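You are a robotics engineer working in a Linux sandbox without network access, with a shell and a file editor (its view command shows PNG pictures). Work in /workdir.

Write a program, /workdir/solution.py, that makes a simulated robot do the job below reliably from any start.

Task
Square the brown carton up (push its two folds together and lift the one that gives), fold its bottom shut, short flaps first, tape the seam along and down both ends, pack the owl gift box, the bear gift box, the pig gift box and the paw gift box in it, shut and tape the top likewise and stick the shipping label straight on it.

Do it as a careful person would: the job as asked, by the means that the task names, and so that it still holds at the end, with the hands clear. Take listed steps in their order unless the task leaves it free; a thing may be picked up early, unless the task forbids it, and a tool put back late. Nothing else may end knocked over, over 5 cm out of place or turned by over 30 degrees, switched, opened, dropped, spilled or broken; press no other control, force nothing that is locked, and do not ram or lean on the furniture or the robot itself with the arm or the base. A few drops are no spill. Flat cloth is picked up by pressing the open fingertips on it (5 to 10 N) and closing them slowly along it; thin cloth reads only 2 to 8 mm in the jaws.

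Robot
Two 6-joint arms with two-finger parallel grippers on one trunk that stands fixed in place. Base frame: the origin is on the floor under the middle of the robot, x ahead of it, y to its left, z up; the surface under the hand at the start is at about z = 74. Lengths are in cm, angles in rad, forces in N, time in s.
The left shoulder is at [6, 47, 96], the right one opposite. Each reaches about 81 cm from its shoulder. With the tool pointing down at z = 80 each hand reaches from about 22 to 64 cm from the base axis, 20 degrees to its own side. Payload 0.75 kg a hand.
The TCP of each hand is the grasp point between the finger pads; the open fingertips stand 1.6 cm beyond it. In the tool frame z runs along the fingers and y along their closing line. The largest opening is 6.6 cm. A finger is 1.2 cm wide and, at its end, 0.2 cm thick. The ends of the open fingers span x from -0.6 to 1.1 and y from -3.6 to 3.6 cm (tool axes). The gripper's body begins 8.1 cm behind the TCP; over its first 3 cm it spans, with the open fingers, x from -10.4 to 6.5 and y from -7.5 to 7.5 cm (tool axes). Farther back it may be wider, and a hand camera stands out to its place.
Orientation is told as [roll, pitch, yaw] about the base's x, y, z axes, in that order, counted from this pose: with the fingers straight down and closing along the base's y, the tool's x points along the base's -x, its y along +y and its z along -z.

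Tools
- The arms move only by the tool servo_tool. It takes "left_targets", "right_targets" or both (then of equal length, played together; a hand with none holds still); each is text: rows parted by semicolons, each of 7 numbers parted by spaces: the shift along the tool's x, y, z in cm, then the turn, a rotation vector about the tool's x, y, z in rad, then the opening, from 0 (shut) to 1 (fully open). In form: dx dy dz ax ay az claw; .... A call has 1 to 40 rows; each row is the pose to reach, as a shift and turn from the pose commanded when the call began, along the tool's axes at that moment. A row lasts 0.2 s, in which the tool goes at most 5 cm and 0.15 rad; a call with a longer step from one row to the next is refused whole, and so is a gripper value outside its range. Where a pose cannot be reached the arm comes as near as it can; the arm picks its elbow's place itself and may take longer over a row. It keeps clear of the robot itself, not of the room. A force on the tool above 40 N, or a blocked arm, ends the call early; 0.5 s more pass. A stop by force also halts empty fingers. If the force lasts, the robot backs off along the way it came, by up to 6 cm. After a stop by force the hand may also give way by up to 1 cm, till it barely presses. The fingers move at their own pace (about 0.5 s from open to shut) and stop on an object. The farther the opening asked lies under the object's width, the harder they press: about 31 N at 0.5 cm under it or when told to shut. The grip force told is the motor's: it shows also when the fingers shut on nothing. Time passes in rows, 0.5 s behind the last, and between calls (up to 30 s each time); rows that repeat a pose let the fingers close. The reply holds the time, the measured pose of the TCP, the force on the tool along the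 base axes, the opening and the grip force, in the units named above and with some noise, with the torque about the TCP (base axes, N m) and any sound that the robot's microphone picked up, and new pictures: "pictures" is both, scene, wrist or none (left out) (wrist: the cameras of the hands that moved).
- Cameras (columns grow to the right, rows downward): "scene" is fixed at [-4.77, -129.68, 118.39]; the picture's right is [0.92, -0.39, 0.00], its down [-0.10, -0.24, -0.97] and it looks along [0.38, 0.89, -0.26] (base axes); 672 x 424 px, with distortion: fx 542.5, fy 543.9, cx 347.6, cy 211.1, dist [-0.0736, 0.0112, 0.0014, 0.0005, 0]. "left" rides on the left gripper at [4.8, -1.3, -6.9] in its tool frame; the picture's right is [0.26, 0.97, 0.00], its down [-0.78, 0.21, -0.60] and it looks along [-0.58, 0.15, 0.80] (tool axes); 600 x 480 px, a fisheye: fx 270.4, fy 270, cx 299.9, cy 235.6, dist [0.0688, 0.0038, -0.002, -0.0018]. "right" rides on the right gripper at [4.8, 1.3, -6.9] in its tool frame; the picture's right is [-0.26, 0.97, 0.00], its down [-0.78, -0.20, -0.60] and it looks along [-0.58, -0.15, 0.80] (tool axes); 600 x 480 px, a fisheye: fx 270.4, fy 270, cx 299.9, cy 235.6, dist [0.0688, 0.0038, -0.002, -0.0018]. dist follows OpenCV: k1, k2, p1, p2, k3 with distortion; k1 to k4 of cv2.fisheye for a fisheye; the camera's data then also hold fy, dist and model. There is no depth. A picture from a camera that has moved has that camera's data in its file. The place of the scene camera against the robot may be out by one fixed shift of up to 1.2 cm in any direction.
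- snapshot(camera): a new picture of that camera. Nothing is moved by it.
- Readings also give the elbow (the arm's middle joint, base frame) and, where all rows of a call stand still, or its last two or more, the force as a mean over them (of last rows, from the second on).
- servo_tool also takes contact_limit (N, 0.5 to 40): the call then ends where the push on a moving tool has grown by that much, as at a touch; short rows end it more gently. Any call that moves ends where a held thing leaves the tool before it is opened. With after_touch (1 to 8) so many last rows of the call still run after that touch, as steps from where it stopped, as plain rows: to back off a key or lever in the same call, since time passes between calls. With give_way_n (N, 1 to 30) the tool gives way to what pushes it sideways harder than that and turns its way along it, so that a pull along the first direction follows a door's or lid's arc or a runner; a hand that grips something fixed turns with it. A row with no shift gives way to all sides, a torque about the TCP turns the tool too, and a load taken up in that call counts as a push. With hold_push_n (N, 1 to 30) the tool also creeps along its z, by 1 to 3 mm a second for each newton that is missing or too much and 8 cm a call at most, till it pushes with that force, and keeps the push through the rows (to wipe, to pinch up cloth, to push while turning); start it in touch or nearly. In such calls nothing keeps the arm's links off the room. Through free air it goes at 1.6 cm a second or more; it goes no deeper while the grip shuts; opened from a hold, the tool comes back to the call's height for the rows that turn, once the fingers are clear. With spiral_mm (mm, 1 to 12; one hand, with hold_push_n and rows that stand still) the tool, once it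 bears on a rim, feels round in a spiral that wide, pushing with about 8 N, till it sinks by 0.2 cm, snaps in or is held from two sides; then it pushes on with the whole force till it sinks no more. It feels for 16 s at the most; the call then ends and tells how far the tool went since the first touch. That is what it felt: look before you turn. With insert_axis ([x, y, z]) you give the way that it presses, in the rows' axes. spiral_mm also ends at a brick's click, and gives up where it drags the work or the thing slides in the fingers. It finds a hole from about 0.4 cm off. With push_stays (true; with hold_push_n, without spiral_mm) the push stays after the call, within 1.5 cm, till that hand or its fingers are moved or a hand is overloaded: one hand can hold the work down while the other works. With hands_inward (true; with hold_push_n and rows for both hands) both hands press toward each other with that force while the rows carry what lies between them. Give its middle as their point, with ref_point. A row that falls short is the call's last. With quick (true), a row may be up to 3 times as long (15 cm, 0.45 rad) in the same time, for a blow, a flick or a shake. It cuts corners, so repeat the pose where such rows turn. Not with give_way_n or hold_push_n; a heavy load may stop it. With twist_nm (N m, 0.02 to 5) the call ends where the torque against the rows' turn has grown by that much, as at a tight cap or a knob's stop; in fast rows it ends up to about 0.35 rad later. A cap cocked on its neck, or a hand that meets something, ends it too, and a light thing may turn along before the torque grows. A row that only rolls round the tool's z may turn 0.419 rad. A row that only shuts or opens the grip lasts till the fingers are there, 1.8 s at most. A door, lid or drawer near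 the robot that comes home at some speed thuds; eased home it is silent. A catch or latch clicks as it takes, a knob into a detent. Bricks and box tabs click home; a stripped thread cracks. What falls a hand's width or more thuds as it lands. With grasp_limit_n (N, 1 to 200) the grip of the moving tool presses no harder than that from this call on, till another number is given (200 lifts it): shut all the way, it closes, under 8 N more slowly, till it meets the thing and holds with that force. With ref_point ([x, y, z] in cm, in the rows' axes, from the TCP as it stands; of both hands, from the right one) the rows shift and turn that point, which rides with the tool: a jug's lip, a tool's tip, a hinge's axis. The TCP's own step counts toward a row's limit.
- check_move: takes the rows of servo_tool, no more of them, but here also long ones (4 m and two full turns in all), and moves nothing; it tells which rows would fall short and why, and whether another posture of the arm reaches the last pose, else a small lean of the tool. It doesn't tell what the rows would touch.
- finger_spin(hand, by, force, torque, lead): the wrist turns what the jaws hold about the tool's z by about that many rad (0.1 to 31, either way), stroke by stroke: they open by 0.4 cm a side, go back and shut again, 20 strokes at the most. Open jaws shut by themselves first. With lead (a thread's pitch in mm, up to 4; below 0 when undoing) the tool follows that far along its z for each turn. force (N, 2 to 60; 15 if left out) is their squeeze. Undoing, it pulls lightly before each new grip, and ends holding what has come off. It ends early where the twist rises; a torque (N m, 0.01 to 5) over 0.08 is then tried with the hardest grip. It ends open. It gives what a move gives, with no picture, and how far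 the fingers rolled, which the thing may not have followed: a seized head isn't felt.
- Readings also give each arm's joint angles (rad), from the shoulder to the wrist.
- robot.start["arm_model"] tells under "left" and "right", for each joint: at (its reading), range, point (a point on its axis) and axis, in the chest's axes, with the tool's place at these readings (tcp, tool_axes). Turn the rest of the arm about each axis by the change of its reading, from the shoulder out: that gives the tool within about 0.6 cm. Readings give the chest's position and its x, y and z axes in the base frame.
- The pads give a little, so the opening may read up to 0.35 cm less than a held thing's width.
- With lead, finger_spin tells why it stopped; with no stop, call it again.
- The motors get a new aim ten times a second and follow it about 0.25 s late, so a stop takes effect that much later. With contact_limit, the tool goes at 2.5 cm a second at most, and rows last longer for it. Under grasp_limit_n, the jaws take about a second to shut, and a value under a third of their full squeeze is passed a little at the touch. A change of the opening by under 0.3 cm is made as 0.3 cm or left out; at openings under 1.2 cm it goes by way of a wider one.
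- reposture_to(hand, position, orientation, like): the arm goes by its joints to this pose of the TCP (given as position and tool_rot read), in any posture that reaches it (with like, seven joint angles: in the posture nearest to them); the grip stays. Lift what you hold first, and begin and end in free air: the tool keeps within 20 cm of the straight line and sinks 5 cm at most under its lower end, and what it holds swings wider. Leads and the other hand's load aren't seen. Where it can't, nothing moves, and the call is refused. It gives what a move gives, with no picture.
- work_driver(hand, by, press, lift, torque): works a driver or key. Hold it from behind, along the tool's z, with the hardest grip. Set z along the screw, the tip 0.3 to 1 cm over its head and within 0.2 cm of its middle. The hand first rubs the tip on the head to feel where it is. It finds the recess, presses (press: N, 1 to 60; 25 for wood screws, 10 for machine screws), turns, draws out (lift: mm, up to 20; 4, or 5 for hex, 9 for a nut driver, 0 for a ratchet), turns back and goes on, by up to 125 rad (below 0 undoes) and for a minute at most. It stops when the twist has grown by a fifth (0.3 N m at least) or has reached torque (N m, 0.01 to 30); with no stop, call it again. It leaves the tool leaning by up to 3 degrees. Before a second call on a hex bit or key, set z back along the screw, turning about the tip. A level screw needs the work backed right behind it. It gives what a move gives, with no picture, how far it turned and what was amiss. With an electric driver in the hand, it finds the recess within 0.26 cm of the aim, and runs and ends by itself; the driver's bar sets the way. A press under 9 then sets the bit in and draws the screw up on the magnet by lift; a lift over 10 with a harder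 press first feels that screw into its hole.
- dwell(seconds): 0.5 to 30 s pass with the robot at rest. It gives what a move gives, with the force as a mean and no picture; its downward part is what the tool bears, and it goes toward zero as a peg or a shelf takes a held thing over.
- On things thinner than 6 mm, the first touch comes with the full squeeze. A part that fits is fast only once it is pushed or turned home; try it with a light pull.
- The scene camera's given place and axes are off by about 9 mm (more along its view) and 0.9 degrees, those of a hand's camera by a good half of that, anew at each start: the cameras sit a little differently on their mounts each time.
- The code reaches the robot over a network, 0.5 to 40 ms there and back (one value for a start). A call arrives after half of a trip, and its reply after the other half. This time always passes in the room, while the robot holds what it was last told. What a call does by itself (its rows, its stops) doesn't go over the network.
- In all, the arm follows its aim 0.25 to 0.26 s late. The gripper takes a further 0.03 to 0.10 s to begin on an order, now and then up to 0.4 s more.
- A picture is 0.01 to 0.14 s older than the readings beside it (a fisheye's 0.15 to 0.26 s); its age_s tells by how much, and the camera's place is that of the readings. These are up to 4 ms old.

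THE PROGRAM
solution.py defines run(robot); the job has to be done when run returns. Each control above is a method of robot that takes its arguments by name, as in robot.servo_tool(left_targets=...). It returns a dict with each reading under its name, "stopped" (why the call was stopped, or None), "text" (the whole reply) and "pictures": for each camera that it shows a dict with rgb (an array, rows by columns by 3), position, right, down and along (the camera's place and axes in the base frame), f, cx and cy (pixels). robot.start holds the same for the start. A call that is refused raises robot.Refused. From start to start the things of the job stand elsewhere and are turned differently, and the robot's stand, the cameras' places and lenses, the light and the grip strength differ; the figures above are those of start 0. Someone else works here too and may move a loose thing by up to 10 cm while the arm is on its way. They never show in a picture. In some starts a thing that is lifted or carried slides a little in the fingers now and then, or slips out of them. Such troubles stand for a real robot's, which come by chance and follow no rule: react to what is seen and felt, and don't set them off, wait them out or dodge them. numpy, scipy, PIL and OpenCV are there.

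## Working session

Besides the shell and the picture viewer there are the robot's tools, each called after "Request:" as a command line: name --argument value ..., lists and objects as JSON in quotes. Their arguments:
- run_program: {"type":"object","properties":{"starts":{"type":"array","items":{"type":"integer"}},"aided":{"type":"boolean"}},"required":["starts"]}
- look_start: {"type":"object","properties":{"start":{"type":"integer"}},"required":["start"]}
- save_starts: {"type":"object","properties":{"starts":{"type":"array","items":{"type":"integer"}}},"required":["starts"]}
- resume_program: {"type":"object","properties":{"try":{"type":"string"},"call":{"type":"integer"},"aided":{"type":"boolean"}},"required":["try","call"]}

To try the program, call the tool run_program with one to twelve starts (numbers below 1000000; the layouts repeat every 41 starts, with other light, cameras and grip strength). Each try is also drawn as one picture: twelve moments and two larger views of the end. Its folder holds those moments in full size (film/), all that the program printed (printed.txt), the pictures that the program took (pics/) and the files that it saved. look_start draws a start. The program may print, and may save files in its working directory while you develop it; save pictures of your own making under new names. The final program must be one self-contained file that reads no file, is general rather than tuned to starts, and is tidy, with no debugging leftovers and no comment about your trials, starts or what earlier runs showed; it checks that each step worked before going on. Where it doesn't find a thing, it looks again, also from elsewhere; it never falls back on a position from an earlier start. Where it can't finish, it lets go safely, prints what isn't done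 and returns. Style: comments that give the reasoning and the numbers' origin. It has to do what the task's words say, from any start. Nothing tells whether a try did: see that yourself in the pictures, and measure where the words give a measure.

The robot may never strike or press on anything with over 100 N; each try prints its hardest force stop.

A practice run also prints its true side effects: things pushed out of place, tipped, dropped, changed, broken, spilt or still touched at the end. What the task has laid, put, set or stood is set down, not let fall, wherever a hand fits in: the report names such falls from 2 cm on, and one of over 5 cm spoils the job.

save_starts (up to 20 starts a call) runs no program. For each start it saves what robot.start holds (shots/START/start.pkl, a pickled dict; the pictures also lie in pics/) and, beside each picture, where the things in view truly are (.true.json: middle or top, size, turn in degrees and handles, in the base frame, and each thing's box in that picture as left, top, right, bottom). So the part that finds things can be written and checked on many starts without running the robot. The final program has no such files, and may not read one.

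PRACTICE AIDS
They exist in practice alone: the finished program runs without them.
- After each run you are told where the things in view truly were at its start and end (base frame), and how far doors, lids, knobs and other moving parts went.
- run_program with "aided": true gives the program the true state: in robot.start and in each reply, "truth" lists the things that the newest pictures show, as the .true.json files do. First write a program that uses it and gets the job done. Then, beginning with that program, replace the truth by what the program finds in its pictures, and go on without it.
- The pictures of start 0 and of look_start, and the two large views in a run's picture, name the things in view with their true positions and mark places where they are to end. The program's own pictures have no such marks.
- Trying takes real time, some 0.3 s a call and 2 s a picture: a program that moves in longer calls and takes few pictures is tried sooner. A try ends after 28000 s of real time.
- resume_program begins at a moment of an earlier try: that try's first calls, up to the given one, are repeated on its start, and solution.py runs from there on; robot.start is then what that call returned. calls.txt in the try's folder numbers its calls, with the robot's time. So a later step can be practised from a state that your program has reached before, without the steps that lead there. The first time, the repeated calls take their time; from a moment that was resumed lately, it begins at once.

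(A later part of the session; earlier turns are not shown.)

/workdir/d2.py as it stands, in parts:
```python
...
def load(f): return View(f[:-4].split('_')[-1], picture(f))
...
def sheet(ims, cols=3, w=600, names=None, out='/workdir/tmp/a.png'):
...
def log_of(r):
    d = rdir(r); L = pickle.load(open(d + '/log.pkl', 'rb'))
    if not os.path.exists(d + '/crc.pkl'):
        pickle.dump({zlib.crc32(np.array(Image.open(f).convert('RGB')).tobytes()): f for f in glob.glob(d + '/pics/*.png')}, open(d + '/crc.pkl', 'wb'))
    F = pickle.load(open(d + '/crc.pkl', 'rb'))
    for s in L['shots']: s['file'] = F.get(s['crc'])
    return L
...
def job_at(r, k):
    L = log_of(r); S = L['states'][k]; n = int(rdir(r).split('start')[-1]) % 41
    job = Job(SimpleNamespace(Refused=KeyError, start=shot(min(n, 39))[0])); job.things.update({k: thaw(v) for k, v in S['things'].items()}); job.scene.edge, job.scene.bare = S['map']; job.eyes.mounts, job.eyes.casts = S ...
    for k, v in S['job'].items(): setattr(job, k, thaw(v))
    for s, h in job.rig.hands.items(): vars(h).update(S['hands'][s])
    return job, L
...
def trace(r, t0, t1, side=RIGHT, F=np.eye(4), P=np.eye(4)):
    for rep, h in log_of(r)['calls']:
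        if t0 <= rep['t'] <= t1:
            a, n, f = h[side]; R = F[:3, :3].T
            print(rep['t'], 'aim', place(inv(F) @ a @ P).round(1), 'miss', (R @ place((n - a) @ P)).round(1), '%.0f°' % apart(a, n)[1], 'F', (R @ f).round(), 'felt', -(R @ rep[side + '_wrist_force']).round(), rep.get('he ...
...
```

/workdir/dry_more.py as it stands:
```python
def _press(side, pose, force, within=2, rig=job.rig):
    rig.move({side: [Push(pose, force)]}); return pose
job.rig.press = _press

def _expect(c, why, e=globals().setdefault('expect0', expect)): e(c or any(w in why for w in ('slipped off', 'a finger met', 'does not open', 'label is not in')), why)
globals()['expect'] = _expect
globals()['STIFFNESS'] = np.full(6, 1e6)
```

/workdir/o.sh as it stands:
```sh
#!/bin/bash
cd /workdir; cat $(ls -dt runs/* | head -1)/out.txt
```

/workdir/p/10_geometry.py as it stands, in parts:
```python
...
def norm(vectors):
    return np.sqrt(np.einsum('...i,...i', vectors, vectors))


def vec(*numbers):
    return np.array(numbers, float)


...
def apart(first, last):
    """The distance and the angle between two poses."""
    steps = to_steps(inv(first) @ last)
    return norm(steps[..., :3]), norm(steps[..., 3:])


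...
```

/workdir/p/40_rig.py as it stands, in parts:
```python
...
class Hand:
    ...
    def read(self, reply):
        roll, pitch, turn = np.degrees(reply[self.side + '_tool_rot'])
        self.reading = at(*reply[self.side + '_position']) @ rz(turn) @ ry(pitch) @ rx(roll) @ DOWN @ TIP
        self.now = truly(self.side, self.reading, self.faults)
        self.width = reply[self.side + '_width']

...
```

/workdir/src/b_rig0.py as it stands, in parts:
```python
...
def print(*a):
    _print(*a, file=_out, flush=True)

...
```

Request:
resume_program --try "083_start26" --call 265 --aided true

```text
start 26: the program ran to its end; ended at 754 s after 92 calls; force stops 0; side effects: none; picture: runs/088_start26/film.png
truly, at the start (base frame, cm): owl gift box middle [38.1, 4.4, 76.1], turned -123.0 degrees; brown carton inside top [32.0, -28.0, 82.3], turned -90.0 degrees; bear gift box middle [25.8, 10.2, 75.6], turned 73.0 degrees; pig gift box middle [53.4, -15.1, 75.7], turned -13.0 degrees; paw gift box middle [24.7, -1.7, 75.4], turned 66.0 degrees; shipping label middle [48.5, -3.5, 81.5], turned -90.0 degrees; cottage roof middle [46.0, 50.5, 78.3], turned -90.0 degrees; picket fence middle [34.5, 37.5, 75.9], turned -90.0 degrees; brown carton back wall middle [36.5, -44.0, 75.1], turned to 178.0 degrees (shut 90.0, open 0.0); picket fence middle [42.0, 36.0, 75.9], turned -90.0 degrees; brown carton back top flap middle [45.6, -44.0, 75.1], turned to 0.0 degrees (shut 90.0, open 0.0); brown carton right wall middle [36.5, -47.0, 74.5], turned to 2.0 degrees (shut 90.0, open 0.0); brown carton right top flap middle [45.2, -47.0, 74.5], turned to -0.0 degrees (shut 90.0, open 0.0); brown carton back bottom flap middle [27.4, -44.0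, 75.1], turned to 0.0 degrees (shut 90.0, open 0.0); brown carton right bottom flap middle [27.8, -47.0, 74.5], turned to -0.0 degrees (shut 90.0, open 0.0); little owl middle [26.5, 36.0, 75.9], turned -90.0 degrees
truly, at the end (base frame, cm): brown carton middle [42.1, -8.4, 87.1], turned 136.0 degrees; owl gift box middle [57.9, 26.8, 76.1], turned 21.0 degrees; bear gift box middle [47.8, 22.4, 75.6], turned 81.0 degrees; pig gift box middle [50.0, 32.6, 75.7], turned -119.0 degrees; paw gift box middle [34.0, 24.2, 75.4], turned 41.0 degrees; shipping label middle [48.5, -3.5, 81.5], turned -90.0 degrees; brown carton front bottom flap middle [39.8, -10.7, 94.6], turned to 53.3 degrees (shut 90.0, open 0.0); brown carton right bottom flap middle [31.4, -9.4, 91.9], turned to 88.2 degrees (shut 90.0, open 0.0); red tape gun middle [51.8, -61.9, 78.6], turned 28.0 degrees; brown carton back bottom flap middle [33.2, -18.0, 94.6], turned to 53.3 degrees (shut 90.0, open 0.0); brown carton right wall middle [28.4, -6.7, 87.1], turned to 90.5 degrees (shut 90.0, open 0.0); brown carton left bottom flap middle [41.6, -19.3, 92.0], turned to 87.8 degrees (shut 90.0, open 0.0); brown carton back wall middle [30.9, -20.3, 87.1], turned to 89.5 degrees (shut 90.0, open 0.0); brown carton left wall middle [44.6, -22.1, 87.1], turned to 90.5 degrees (shut 90.0, open 0.0); brown carton front top flap middle [42.1, -8.4, 78.0], turned to 0.5 degrees (shut 90.0, open 0.0); brown carton right top flap middle [28.4, -6.6, 78.4], turned to -0.0 degrees (shut 90.0, open 0.0)
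truly, parts that move: brown carton back wall turns from 90 (shut) to 0 (open) degrees: 178 at the start, 89.5 to 178 on the way, 89.5 at the end; brown carton back top flap turns from 90 (shut) to 0 (open) degrees: 0 at the start, 0 to 2.2 on the way, 2.2 at the end; brown carton right wall turns from 90 (shut) to 0 (open) degrees: 2 at the start, 2 to 90.5 on the way, 90.5 at the end; brown carton right top flap turns from 90 (shut) to 0 (open) degrees: -0 at the start, -0 to -0 on the way, -0 at the end; brown carton back bottom flap turns from 90 (shut) to 0 (open) degrees: 0 at the start, 0 to 53.3 on the way, 53.3 at the end; brown carton right bottom flap turns from 90 (shut) to 0 (open) degrees: -0 at the start, -0 to 88.2 on the way, 88.2 at the end; brown carton front bottom flap turns from 90 (shut) to 0 (open) degrees: 53.3 at the start, 53.3 to 53.3 on the way, 53.3 at the end; brown carton left bottom flap turns from 90 (shut) to 0 (open) degrees: 87.8 at the start, 87.8 to 87.8 on the way, 87.8 at the end
```

```bash
cd /workdir && ./o.sh | cut -c1-120 | head -30
```

```text
  579 == 7 tape the bottom
  593 ('deep', 0) 2.16 [ 5.3 -0.4 10.1  0.4 -0.4 -0.5]
  606    after 2.16 [  5.4  -0.4  -0.1   2.5 -16.   -1. ]
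  618 ('deep', 0) 2.16 [ 5.2 -0.4 -0.1  1.  -3.5 -0.5]
  632    after 2.16 [  5.2  -0.4  -0.3   7.5 -14.2  -1.2]
  644 ('deep', 0) 2.16 [ 5.1 -0.4 -0.   0.9 -3.2 -0.4]
  658    after 2.16 [ 5.1 -0.4  0.   1.1 -2.8 -0.6]
  670 ('deep', 0) 2.16 [ 5.2 -0.2  9.8  0.5 -0.3 -0.7]
  683    after 2.16 [ 5.2 -0.3 10.3  0.1 -0.1 -0.5]
  696 ('deep', 0) 2.16 [ 5.1 -0.3 10.   0.6 -0.1 -0.6]
  708 STOP stopped in row 5 (right hand): the held thing left the tool; the commanded pose is now the measured one
  719 ('deep', 0) 2.16 [ 5.1 -0.2  9.9  0.7 -0.4 -0.5]
  722 STOP stopped in row 10 (right hand): the held thing left the tool; the commanded pose is now the measured one
  734 ('deep', 0) 0.00 [ 5.3  9.8 -0.3  0.3 -0.   2. ]
  748    after 0.00 [ 1.1 10.8  1.4 -1.  -4.6  1.7]
  754 SystemError('enough') < go:2583 tape1:2627
  754 real 147 s, 73 calls, 20 pictures
```

```bash
cd /workdir && cp -r p p_bak10
for s in 2 22 26; do echo "-- $s"; grep -v "heard snap\|heard rip" runs/083_start$s/out.txt | cut -c1-170 | head -24; done; cat p/20_arm.py
```

```text
-- 2
    0 == 0 find the things
  133 faults [ 0.5  0.4  0.2 -1.7 -1.9  1.4 -0.3 -0.3  0.4] [ 0.1 -0.1  0.4  0.8  1.2  0.8  0.8 -0.3  0.1]
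  133 carton [ 0.1 -0.   0.   0.2] gun [ 0.4  0.2 -0.   1.1] feeder [-0.1 -0.  -0.1  0.2] owl [ 0.1 -0.1 -0.   0.4] bear [ 0.1 -0.1  0.   0.1] pig [-0.  -0.1 -0.   0.2] p
  133 == 1 lay the work out
  133 == 2 make room
  171 TROUBLE the pig box is not under the hand < make_room:1986 take_gift:1995
  177 == 2 make room
  235    take_gift/r 0.4 q2@2 azim=180 lean=36 tilt=0 alon=0
  288 == 3 square the carton up
  315 #17 BAD carton rs 1.10 err [ 0.8  0.1  0.  -0.7]
  329 #19 BAD carton rs 1.11 err [ 0.7  0.2  0.  -0.8]
  381 STOP stopped in row 5 (right hand): the arm was blocked; the commanded pose is now the measured one
  381 TROUBLE stopped in row 5 (right hand): the arm was blocked; the commanded pose is now the measured one < square_up:2099 raise_walls:2071 squeeze_along:2063 move:740
  390 == 3 square the carton up
  401 #25 BAD carton rs 1.13 err [ 0.8  0.1  0.  -1.4]
  507 #32 see carton rs 0.90 err [0.1 0.2 0.  0. ] [-2  1  0 -1 -1] true [ 37.4 -20.8  82.4 -85.4] [2 0 0 0 0]
  507 == 4 stand it up
  537 == 5 fold the short bottom flaps
  558    bend/l -1.3 reach@5 lean=8 tilt=-28 roll=-90 y=-2
  558    bend/r 0.2 finger-0x16x18@10 lean=0 tilt=0 roll=135 y=0
  592 TROUBLE left hand out of reach, approached as far as the arm can < fold_short:2161 bend:2152 glide:746 move:740 send:708
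  601 == 5 fold the short bottom flaps
  611 #36 BAD carton ls 0.80 err [ 0.2 -0.   0.1 -0.1] [  0 -82 -80  -1   1] true [ 41.6 -11.   92.1 131.7] [ 0 85 92  0  0]
  611 TROUBLE there is no room for the hands at the carton < fold_short:2161 bend:2143 approach:2546 approach:1920
-- 22
    0 == 0 find the things
  122 faults [ 0.2 -0.1 -0.2 -0.5  3.7  1.4  0.1  0.2  0. ] [-0.4 -0.7  1.   1.4  1.7  1.   0.1  0.1 -0.2]
  122 carton [-0.9  0.   0.1 -0.3] gun [-0.7  0.3 -0.   0.8] feeder [-1.   0.1 -0.  -0.4] owl [-0.9 -0.   0.  -0.8] bear [-0.9  0.  -0.  -0.2] pig [-0.9  0.1 -0.  -0.4] p
  122 == 1 lay the work out
  122 == 2 make room
  156 #0 BAD owl ls 1.08 err [-1.   0.   0.  -0.5]
  159 #1 BAD owl l 1.17 err [-1.  -0.1 -0.  -0.3]
  179 #3 BAD pig ls 1.00 err [-0.8  0.1 -0.  -0.9]
  181 #4 BAD pig l 1.04 err [-0.7  0.1 -0.  -0.5]
  205 #6 BAD paw ls 1.03 err [-0.9  0.1 -0.  -1. ]
  208 #7 BAD paw l 1.06 err [-1.1 -0.1 -0.  -0.5]
  229 #9 BAD bear ls 1.06 err [-0.9  0.1 -0.  -0.1]
  232 #10 BAD bear l 1.12 err [-0.9  0.  -0.   0.2]
  251 == 3 square the carton up
  257 #12 BAD carton rs 1.18 err [-0.9  0.3  0.1 -0.4]
  275 #14 BAD carton rs 0.96 err [-1.1  0.3  0.1  0.4]
  279 #15 BAD carton rs 0.90 err [-1.   0.3  0.1  0.4]
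  292 #16 BAD carton rs 0.95 err [-1.2  0.3  0.1  0.4]
  296 #17 BAD carton rs 0.89 err [-0.9  0.4  0.1  0.2]
  308 #18 BAD carton rs 0.96 err [-1.1  0.3  0.1  0.3]
  312 #19 BAD carton rs 0.87 err [-0.8  0.4  0.1 -0.1]
  325 #20 BAD carton rs 0.97 err [-1.1  0.4  0.1  0.4]
  325 TROUBLE there is no room for the hands at the carton < square_up:2099 raise_walls:2045 approach:2546 approach:1920
  331 == 3 square the carton up
-- 26
    0 == 0 find the things
  111 faults [ 0.8 -0.1  0.3 -0.4  0.2 -0.6  0.4 -0.   0.2] [ 0.   0.4 -0.1 -0.8 -2.1  2.7 -1.3 -0.3  0. ]
  111 carton [-0.6 -0.4  0.1 -0.3] gun [-0.6 -0.2  0.   0.9] feeder [-0.5 -0.5 -0.  -0.7] owl [-0.3 -0.4 -0.  -1. ] bear [-0.2 -0.4  0.   0.2] pig [-0.6 -0.6 -0.   0.2] p
  111 == 1 lay the work out
  111 == 2 make room
  197 #7 BAD owl l 1.08 err [-0.5 -0.6 -0.  -1. ]
  227 #9 BAD pig rs 0.99 err [-0.6 -0.6 -0.  -0.1]
  230 #10 BAD pig r 1.06 err [-0.6 -0.3 -0.  -0.1]
  283 == 3 square the carton up
  302    square/l -0.9 other x=0 lean=40 swin=20 roll=-90
  365 #17 see carton rs 0.96 err [-0.4 -0.2 -0.1 -0.5] [-2  3  0 -1 -1] true [ 32.  -29.3  82.4 -91.7] [2 0 0 0 0]
  365 == 4 stand it up
  394 == 5 fold the short bottom flaps
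  416    bend/l -0.5 rail-0x22x8@9 lean=8 tilt=-15 roll=-180 y=-2
  416    bend/r 0.2 finger-0x16x18@10 lean=0 tilt=0 roll=135 y=0
  422 STOP stopped in row 25 (left hand): the force on the tool passed its limit at 42 N (the readings are from after the stop); the commanded pose is now the me
  422 TROUBLE stopped in row 25 (left hand): the force on the tool passed its limit at 42 N (the readings are from after the stop); the commanded pose is now the measured
  431 == 5 fold the short bottom flaps
  439 #21 BAD carton ls 0.85 err [-0.4 -0.3  0.2 -0.9] [  1 -30 -58   7   1] true [ 35.7 -14.6  92.1 140.3] [ 0 34 65 -1 -1]
  451 #22 BAD carton rs 0.96 err [ 0.  -0.1 -0.2 -0.4] [  1 -25 -57  -4  -5] true [ 35.7 -14.6  92.1 140.3] [ 0 34 65 -1 -1]
  471 #23 BAD carton ls 0.83 err [-0.4 -0.4  0.2 -0.9] [  1  -1 -58  16   1] true [ 35.4 -13.6  92.1 137.5] [-3 34 65 -1  0]
  488 #24 BAD carton lrs 0.89 err [-0.4 -0.4  0.1 -0.9] [  1   0 -52   0  -1] true [ 35.4 -13.6  92.1 137.5] [-3 34 65 -1  0]
  488    bend/l -0.8 body-0x22x8@10 lean=8 tilt=-15 roll=90 y=0
  488    bend/r -0.4 finger-0x16x18@10 lean=8 tilt=0 roll=135 y=0
# ==== The arms ====================================================================================
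# Lengths and ranges are those of robot.start["arm_model"]. Of the seven joints that are read the
# third never moves and is left out. The wrist is kept bent one way (joint 5 above zero), so that
# each pose has one posture and no move passes the straight wrist, where the joints would jump.

SIDES = LEFT, RIGHT = 'left', 'right'
OTHER = {LEFT: RIGHT, RIGHT: LEFT}
MIRROR = {LEFT: -1, RIGHT: 1}
SHOULDER = {LEFT: vec(6, 47, 96), RIGHT: vec(6, -47, 96)}
UPPER_ARM, CRANK, FOREARM = np.hypot(30, 6), atan2(6, 30), 30.0
REACH = 60.0  # shoulder to wrist; the arm is straight at 60.6
JOINT_LOW, JOINT_HIGH = vec(-175, -104, 11, -175, 6, -175), vec(175, 70, 178, 175, 126, 175)
TIP = at(0.25, 0, 1.6)  # from the TCP to the point between the fingers' ends
WRIST_TO_TIP = ry(90) @ at(z=19.97) @ TIP


def links(side, joints):
    """Poses of the upper arm's crank, the elbow, the wrist and the fingertips."""
    q = np.moveaxis(joints, -1, 0)
    m = MIRROR[side]
    crank = at(*SHOULDER[side]) @ rz(m * q[0]) @ ry(q[1]) @ at(z=30)
    elbow = crank @ at(6) @ ry(q[2] - 90)
    wrist = elbow @ at(FOREARM) @ rx(m * q[3]) @ ry(q[4]) @ rx(m * q[5])
    return crank, elbow, wrist, wrist @ WRIST_TO_TIP


def tip_at(side, joints):
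    return links(side, joints)[-1]


def posture(side, tip):
    """The joint angles for a hand's pose, and the distance of its wrist from the shoulder."""
    wrist = at(*-SHOULDER[side]) @ tip @ inv(WRIST_TO_TIP)
    x, y, z = np.moveaxis(place(wrist), -1, 0)
    span = norm(place(wrist))
    bend = np.degrees(np.arccos(np.clip(
        (span ** 2 - UPPER_ARM ** 2 - FOREARM ** 2) / (2 * UPPER_ARM * FOREARM), -1, 1)))
    waist = atan2(y, x)
    lean = atan2(np.hypot(x, y), z) - atan2(FOREARM * sin(bend), UPPER_ARM + FOREARM * cos(bend))
    w = ry(90 - lean - bend) @ rz(-waist) @ wrist
    m = MIRROR[side]
    return np.stack([m * waist, lean - CRANK, bend + CRANK,
                     m * atan2(w[..., 1, 0], -w[..., 2, 0]),
                     np.degrees(np.arccos(np.clip(w[..., 0, 0], -1, 1))),
                     m * atan2(w[..., 0, 1], w[..., 0, 2])], -1), span


def truly(side, reading, faults):
    """Where a hand is, given the faults of its six joints' zeros and of its foot's place."""
    return at(*faults[6:]) @ tip_at(side, posture(side, reading)[0] + faults[:6])


def joint_room(joints, span):
    """How far a posture is from its limits, with 4 degrees counted like 1 cm of clearance."""
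    return np.minimum(np.minimum(joints - JOINT_LOW, JOINT_HIGH - joints).min(-1) / 4, REACH - span)


# Bulk is told by balls: x, y, z, radius and depth, which is how far behind the fingertips the ball
# lies. What is carried has depth 0, like the fingertips: it may touch what is worked on.

def balls(centres, radius, depth=0.0):
    centres = np.asarray(centres, float)
    ones = np.ones(centres.shape[:-1])
    return np.concatenate([centres, np.stack([ones * radius, ones * depth], -1)], -1)


def moved(pose, bulk):
    return balls(apply(pose, bulk[..., :3]), bulk[..., 3], bulk[..., 4])


def hand_part(*rows):
    rows = np.array(rows, float)
    return balls(rows[:, :3], rows[:, 3], -rows[:, 2])


NOTHING = np.zeros((0, 5))
# A finger is a wedge: its back flares by 22 degrees, its sides by 12.
FINGER = hand_part(*[(x, r, z, r) for x in (-0.4, 0.4) for r, z in
                     ((0.3, -0.3), (0.5, -1.3), (0.8, -2.6), (1.25, -4.3), (1.9, -6.6))],
                   (-0.2, 2, -8.8, 2.1))
# The rail that the fingers run on, the motor behind it, and the bracket opposite the camera.
PALM = hand_part(*[(x, y, -11, 1.7) for x in (-1.15, 0.65) for y in np.linspace(-6.2, 6.2, 5)],
                 *[(-0.25, 0, z, 3.2) for z in (-13.6, -16.1, -18.6, -21.6)],
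                 (3, 0, -10.4, 1.5), (-4.8, 0, -14.1, 2),
                 (-10, -1, -11.2, 1.5), (-10, 1, -11.2, 1.5), (-8.9, 0, -13.2, 2.9))
CAMERA = {side: vec(4.8, 1.3 * MIRROR[side], -6.9) - place(TIP) for side in SIDES}
ROD_RADII = [3.2] * 3 + [2.4] * 4 + [3.6, 3.2] + [2.4] * 4  # from the wrist toward the shoulder


def hand_bulk(side, claw, load=NOTHING):
    finger = FINGER + vec(0, 3.3 * claw, 0, 0, 0)
    camera = hand_part((*CAMERA[side] + (0.5, 0, -0.7), 1.4))
    return np.vstack([finger, finger * (1, -1, 1, 1, 1), camera, PALM, load])


def arm_bulk(side, joints, claw, load=NOTHING):
    """The balls of the forearm and upper arm, then those of the hand and its load."""
    crank, elbow, wrist, tip = links(side, joints)
    crank, elbow, wrist = (place(link)[..., None, :] for link in (crank, elbow, wrist))
    share = np.linspace(0, 1, 8)[:, None]
    rods = np.concatenate([wrist + share * (elbow - wrist),
                           crank + share[:5] * (SHOULDER[side] - crank)], -2)
    return np.concatenate([balls(rods, ROD_RADII, 99), moved(tip, hand_bulk(side, claw, load))], -2)


def gap_between(some, others):
    """The least gap between two sets of balls."""
    a, b = some[..., :3], others[..., :3]
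    square = ((a * a).sum(-1)[..., None] + (b * b).sum(-1)[..., None, :]
              - 2 * a @ np.swapaxes(b, -1, -2))
    gaps = np.sqrt(np.maximum(square, 0)) - some[..., 3, None] - others[..., None, :, 3]
    return gaps.min((-1, -2), initial=99)


def gap_to_itself(bulk, load):
    """The gap of the hand's bracket and load from the arm that bears them."""
    return gap_between(bulk[..., -1 - len(load):, :], bulk[..., 2:len(ROD_RADII), :])
```

```bash
cd /workdir && export OMP_NUM_THREADS=1 OPENBLAS_NUM_THREADS=1; cat dry.py; for s in 6 11 18; do echo "-- $s"; grep -v "heard snap\|heard rip\|==" runs/083_start$s/out.txt | cut -c1-150 | head -7; done; tail -12 runs/083_start12/out.txt | cut -c1-150; cat > tmp/t.py <<'E'
exec(open('d2.py').read())
job,L=job_at((83,2),3); trace((83,2),370,382,RIGHT,job.squaring.pose)
E
python3 tmp/t.py
```

```text
"""dry.py START: the job on an ideal robot with ideal eyes"""
exec(open('/workdir/d2.py').read())
import traceback
def one(n):
    S, sc = start_scene(n); sc.things['gun'] = Gun(at(42, -52, 76.9) @ rz(8)) if n in (21, 24, 33) else sc.things['gun']; out = []
    class Fake:
        Refused = KeyError; start = S; t = 0
        T = {s: Hand(s, S).now @ inv(TIP) for s in SIDES}; c = dict.fromkeys(SIDES, 1.)
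        def reply(s, stopped=None):
            r = dict(stopped=stopped)
            for a in SIDES: r.update({a + '_position': place(s.T[a]), a + '_tool_rot': Rotation.from_matrix((s.T[a] @ DOWN)[:3, :3]).as_euler('xyz'), a + '_width': s.c[a] * 6.6})
            f = sys._getframe()
            while f:
                w = {'take_gift': 5.1, 'pinch': .25, 'take_gun': 2, 'take_label': .04}.get(f.f_code.co_name); f = f.f_back
                if w: s.w = w
            for a in SIDES: r[a + '_width'] = r[a + '_width'] or getattr(s, 'w', 0)
            return r
        def dwell(s, seconds): s.t += seconds; return s.reply()
        def servo_tool(s, **kw):
            for a in SIDES:
                if a + '_targets' not in kw: continue
                rows = np.array([r.split() for r in kw[a + '_targets'].split(';')], float); T0 = s.T[a]
                for r in rows:
                    T = T0 @ from_steps(np.r_[r[:3], np.degrees(r[3:6])]); assert near(T, s.T[a], 5, 8.59), apart(T, s.T[a])
                    dq = np.abs(posture(a, T @ TIP)[0] - posture(a, s.T[a] @ TIP)[0])
                    if dq.max() > 22: out.append(f'jump {a} q{dq.argmax() + 1} {dq.max():.0f}')
                    s.T[a], s.c[a] = T, r[6]
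                    if 'contact_limit' in kw and (T @ TIP)[2, 3] < TABLE: return s.reply('as much as was asked')
            s.t += .2 * len(rows) + .5; return s.reply()
    robot = Fake(); job = Job(robot)
    def survey(): job.things.update(sc.things); job.scene.edge, job.scene.bare = sc.edge, sc.bare
    job.eyes.survey = survey; job.eyes.glance = lambda *a, **k: True; job.eyes.grip_on = lambda side, *c, **k: job.rig.hands[side].load.grip; job.eyes.sees_paint = lambda *a: False; job.eyes.sees_tape = job.eyes.still_view = lambda *a: True
    exec(open('/workdir/dry_more.py').read(), globals(), locals())
    ap = job.approach
    def approach(*a, **k):
        ps = ap(*a, **k); out.extend(tell(p, 0) for p in ps if p.room < LIM and 'finger-0x16x18' not in tell(p, 0)); return ps
    job.approach = approach; t = time.time()
    for k, (title, step) in enumerate(job.steps()):
        pickle.dump(dict(things={k: freeze(v) for k, v in job.things.items()}, map=(job.scene.edge, job.scene.bare), job={a: freeze(getattr(job, a)) for a in ('squaring', 'taping', 'packing', 'packer', 'needed')}), open(f'/workdir/tmp/dry{n}_{k}.pkl', 'wb'))
        if k > UPTO: break
        try: step()
        except Trouble as e: out.append(f'TROUBLE {k} {e} < ' + ' '.join(f.name for f in traceback.extract_tb(e.__traceback__)[1:-1])); break
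        except Exception: out.append(traceback.format_exc()[-500:]); break
    return f'{n} {job.packer} {robot.t:.0f}s cpu {time.time() - t:.0f}: ' + ', '.join(dict.fromkeys(out))
UPTO = int(sys.argv[3]) if len(sys.argv) > 3 else 99
LIM = float(sys.argv[2]) if len(sys.argv) > 2 else 0
from multiprocessing import Pool
for o in Pool(2).imap(one, eval(sys.argv[1])): print(o, flush=True)
-- 6
  116 faults [ 0.3 -0.2  0.1 -1.2  1.  -1.1 -0.  -0.2 -0. ] [ 0.3 -0.2  0.5  0.5  1.  -1.8  0.5 -0.3  0.1]
  116 carton [-0.3 -0.1  0.1  0.3] gun [-0.1  0.2 -0.   1.4] feeder [-0.4 -0.2 -0.   0.2] owl [-0.3 -0.2  0.   0.4] bear [-0.3 -0.1  0.   0.4] pig [-0
  254    square/r 0.3 rail-12x2x3@1 x=-2.5 lean=35 swin=-40 roll=-90
  273 STOP stopped in row 4 (right hand): the arm was blocked; the commanded pose is now the measured one
  273 TROUBLE stopped in row 4 (right hand): the arm was blocked; the commanded pose is now the measured one < square_up:2099 raise_walls:2071 squeeze
  332 STOP stopped in row 4 (right hand): the arm was blocked; the commanded pose is now the measured one
  332 TROUBLE stopped in row 4 (right hand): the arm was blocked; the commanded pose is now the measured one < square_up:2099 raise_walls:2071 squeeze
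-- 11
  111 faults [ 0.8  0.7 -0.2 -2.7 -0.9  1.4 -0.3 -0.1  0.2] [ 1.   0.4 -0.6 -2.1  0.5 -0.  -0.1  0.   0.3]
  111 carton [-0.2  0.2  0.   0.3] gun [ 0.2  0.3 -0.   0.9] feeder [-0.2  0.1 -0.1 -0.1] owl [-0.1  0.   0.   0.1] bear [-0.1  0.1  0.  -0.2] pig [-0
  273    take_gift/r -0.2 rail-11x8x0@2 azim=180 lean=45 tilt=12 alon=-1.15
  279 TROUBLE a finger met the owl box < make_room:1986 take_gift:1999
  352    take_gift/r -0.1 q2@2 azim=180 lean=45 tilt=0 alon=-1.15
  360 TROUBLE a finger met the owl box < make_room:1986 take_gift:1999
  433    take_gift/r -0.1 q2@2 azim=180 lean=45 tilt=0 alon=-1.15
-- 18
  118 faults [-0.1 -0.2  0.1  0.7  0.7 -1.5  0.2 -0.1 -0.1] [ 0.2  0.  -0.   0.5 -1.2  2.9 -0.3 -0.3  0. ]
  118 carton [-0.1 -0.2  0.1  0.1] gun [ 0.3  0.1 -0.   1.5] feeder [-0.3 -0.2 -0.   0.1] owl [-0.1 -0.2  0.   0.2] bear [-0.2 -0.3 -0.   0.2] pig [-0
  238    take_gift/l -0.1 finger-11x8x0@2 azim=0 lean=45 tilt=0 alon=-1.15
  244 TROUBLE a finger met the owl box < make_room:1986 take_gift:1999
  251    take_gift/l -0.4 finger-11x8x0@2 azim=0 lean=45 tilt=0 alon=-1.15
  257 TROUBLE a finger met the owl box < make_room:1986 take_gift:1999
  265    take_gift/l -0.4 finger-11x8x0@2 azim=0 lean=45 tilt=0 alon=-1.15
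 1412 #104 BAD label rs 0.13 err [ 13.   -4.4 -19.2 -22. ]
 1416 #105 BAD label rs 0.18 err [  1.7  -5.7 -19.7 -37. ]
 1418 #106 BAD label rs 0.17 err [  5.5  -8.2 -22.6 -33. ]
 1418 TROUBLE the label is not found < pat_label:2323 approach:2546 approach:1926
 1421 == 19 press the label down
 1424 #107 BAD label rs 0.18 err [-2.  -3.2 -6.4 44. ]
 1426 #108 BAD label rs 0.31 err [  3.8  -5.3 -12.5  12. ]
 1429 #109 BAD label rs 0.13 err [ 12.   -4.1 -18.8 -13. ]
 1432 #110 BAD label rs 0.18 err [  2.4  -5.5 -19.7 -35. ]
 1435 #111 BAD label rs 0.23 err [  6.6  -7.8 -22.1 -35. ]
 1435 TROUBLE the label is not found < pat_label:2323 approach:2546 approach:1926
 1442 real 1492 s, 472 calls, 240 pictures
370.4 aim [  6.2 -28.7   0.8] miss [ 0.1 -0.   0.1] 0° F [0. 0. 0.] felt [ 2. -1. -2.] 
372.9 aim [  5.7 -26.6   0.8] miss [ 0.2 -0.1 -0.3] 0° F [0. 0. 0.] felt [-2.  0.  2.] 
375.5 aim [  5.7 -26.6   0.8] miss [-0.7  0.1  0.2] 2° F [-3. 14. -0.] felt [-5. 18.  1.] 
379.0 aim [  5.2 -24.5   8.3] miss [-0.4 -1.1 -0. ] 1° F [-3. 10. -3.] felt [-7. 17. -1.] 
380.6 aim [  5.2 -24.5   8.3] miss [-0.6 -1.2  0.1] 1° F [-4. 17. -5.] felt [ 1.  1. -0.] 
```

```bash
cd /workdir && export OMP_NUM_THREADS=1 OPENBLAS_NUM_THREADS=1; cat > tmp/sq.py <<'E'
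exec(open('d2.py').read())
for d in sorted(sum([glob.glob('runs/%s_*'%a) for a in sys.argv[1:]],[])):
    L=pickle.load(open(d+'/log.pkl','rb')); S=L['states']
    if 3 not in S: continue
    t0,t1=S[3]['t'],S[4]['t'] if 4 in S else 1e9; C=[c for c in L['calls'] if t0<c[0]['t']<t1]; o=[]
    for k,(rep,h) in enumerate(C):
        a,n,f=h[RIGHT]
        if rep.get('stopped') and 'right' in rep['stopped'] and 'asked' in rep['stopped']: tz=n[2,3]
        if 13.5<norm(f[:2])<14.5 and abs(f[2])<1:
            n2=C[k+1][1]; o.append('[touch %.2f pre %.2f z %.2f F %.0f shrink %.1f]'%(tz-74,C[k-1][1][RIGHT][1][2,3]-tz,n[2,3]-tz,norm(vec(*rep['right_wrist_force'])[:2]), apart(h[LEFT][1],n)[0]-apart(n2[LEFT][1],n2[RIGHT][1])[0]))
    print(d[5:],*o)
E
python3 tmp/sq.py 07? 081 083; cat > tmp/t.py <<'E'
exec(open('d2.py').read())
trace((83,11),273,279,RIGHT);trace((83,11),356,360,RIGHT);trace((83,18),238,244,LEFT);trace((83,18),255,257,LEFT)
L=log_of((83,12)); print([(i,l['kind'],l['name'],int(l['t'])) for i,l in enumerate(L['looks']) if 1230<l['t']<1400])
ims=[s['file'] for s in L['shots'] if 1265<s['reply']['t']<1375]; print(len(ims)); sheet(ims[-12:],4,400)
E
python3 tmp/t.py; grep -A9 "== 17" runs/083_start12/out.txt | cut -c1-150
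```

```text
075_start0 [touch -0.00 pre 1.00 z 1.67 F 1 shrink 0.4]
076_start0 [touch -0.04 pre 0.35 z 0.75 F 20 shrink 0.0] [touch -0.02 pre 0.27 z 0.79 F 20 shrink 0.1] [touch -0.02 pre 0.31 z 0.82 F 21 shrink 0.0]
077_start0 [touch -0.02 pre 0.82 z 1.29 F 20 shrink 1.3]
081_start1 [touch 0.12 pre 0.61 z 0.96 F 18 shrink 1.3]
081_start3 [touch 0.17 pre 0.66 z 0.96 F 19 shrink 1.2]
081_start4 [touch 0.00 pre 0.70 z 1.11 F 18 shrink 1.3]
081_start5 [touch -0.04 pre 0.81 z 1.22 F 19 shrink 1.4]
083_start12 [touch -0.06 pre 0.73 z 1.05 F 20 shrink 1.2]
083_start2 [touch 0.16 pre 0.46 z 0.93 F 19 shrink 0.0] [touch 0.17 pre 0.68 z 0.88 F 18 shrink 1.3]
083_start22
083_start26 [touch -0.13 pre 0.78 z 1.23 F 23 shrink 1.5]
083_start6 [touch 0.15 pre 0.55 z 0.69 F 19 shrink 0.0] [touch 0.16 pre 0.56 z 0.69 F 20 shrink 0.0] [touch 0.17 pre 0.56 z 0.63 F 19 shrink 0.0]
083_start7 [touch 0.27 pre 0.80 z 1.30 F 23 shrink 1.4]
274.6 aim [34.8 16.  79.9] miss [ 0.3 -0.6 -0. ] 1° F [0. 0. 0.] felt [ 2.  3. -1.] 
275.6 aim [34.8 16.  79.9] miss [ 0.3 -0.6 -0.1] 1° F [0. 0. 0.] felt [ 2.  3. -1.] 
278.9 aim [37.6 19.6 75.7] miss [0.  0.3 0.9] 0° F [0. 0. 0.] felt [ 2.  6. -2.] 
359.6 aim [33.6 21.8 75.7] miss [0.3 0.7 2.9] 2° F [0. 0. 0.] felt [ 2.  6. -1.] 
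239.7 aim [48.1 15.2 80. ] miss [-0.  -0.1  0.3] 1° F [0. 0. 0.] felt [ 2. -1. -1.] 
240.8 aim [48.1 15.2 80. ] miss [ 0.  -0.1  0.2] 1° F [0. 0. 0.] felt [ 3. -1. -1.] 
243.9 aim [49.2 10.9 75.7] miss [ 0.6  1.  -0.1] 2° F [0. 0. 0.] felt [ 4. -5. -2.] 
[(88, 'grip', 'gun', 1246), (89, 'glance', 'carton', 1258), (90, 'glance', 'carton', 1268), (91, 'glance', 'feeder', 1275), (92, 'glance', 'feeder', 1290), (93, 'glance', 'carton', 1316), (94, 'grip', 'label', 1330), (95, 'glance', 'carton', 1331), (96, 'glance', 'label', 1362), (97, 'glance', 'label', 1364), (98, 'glance', 'label', 1393), (99, 'glance', 'label', 1395), (100, 'glance', 'label', 1398)]
17
 1269 == 17 take the label
 1291    take_label/l 0.4 body-0x22x8@1 roll=90 aske=-30 lean=62
 1302 == 18 lay the label on
 1330 #94 grip label 0.25 [-0.  0.  0. -0.  0. -0.]
 1354 == 19 press the label down
 1393 #98 BAD label rs 0.23 err [  6.8   0.7 -12.4 -55. ]
 1396 #99 BAD label rs 0.24 err [  9.4  -1.8 -19.6 -39. ]
 1398 #100 BAD label rs 0.24 err [  4.6   0.2 -19.  -50. ]
 1401 #101 BAD label rs 0.15 err [  8.    1.4 -22.  -68. ]
 1401 TROUBLE the label is not found < pat_label:2328
```

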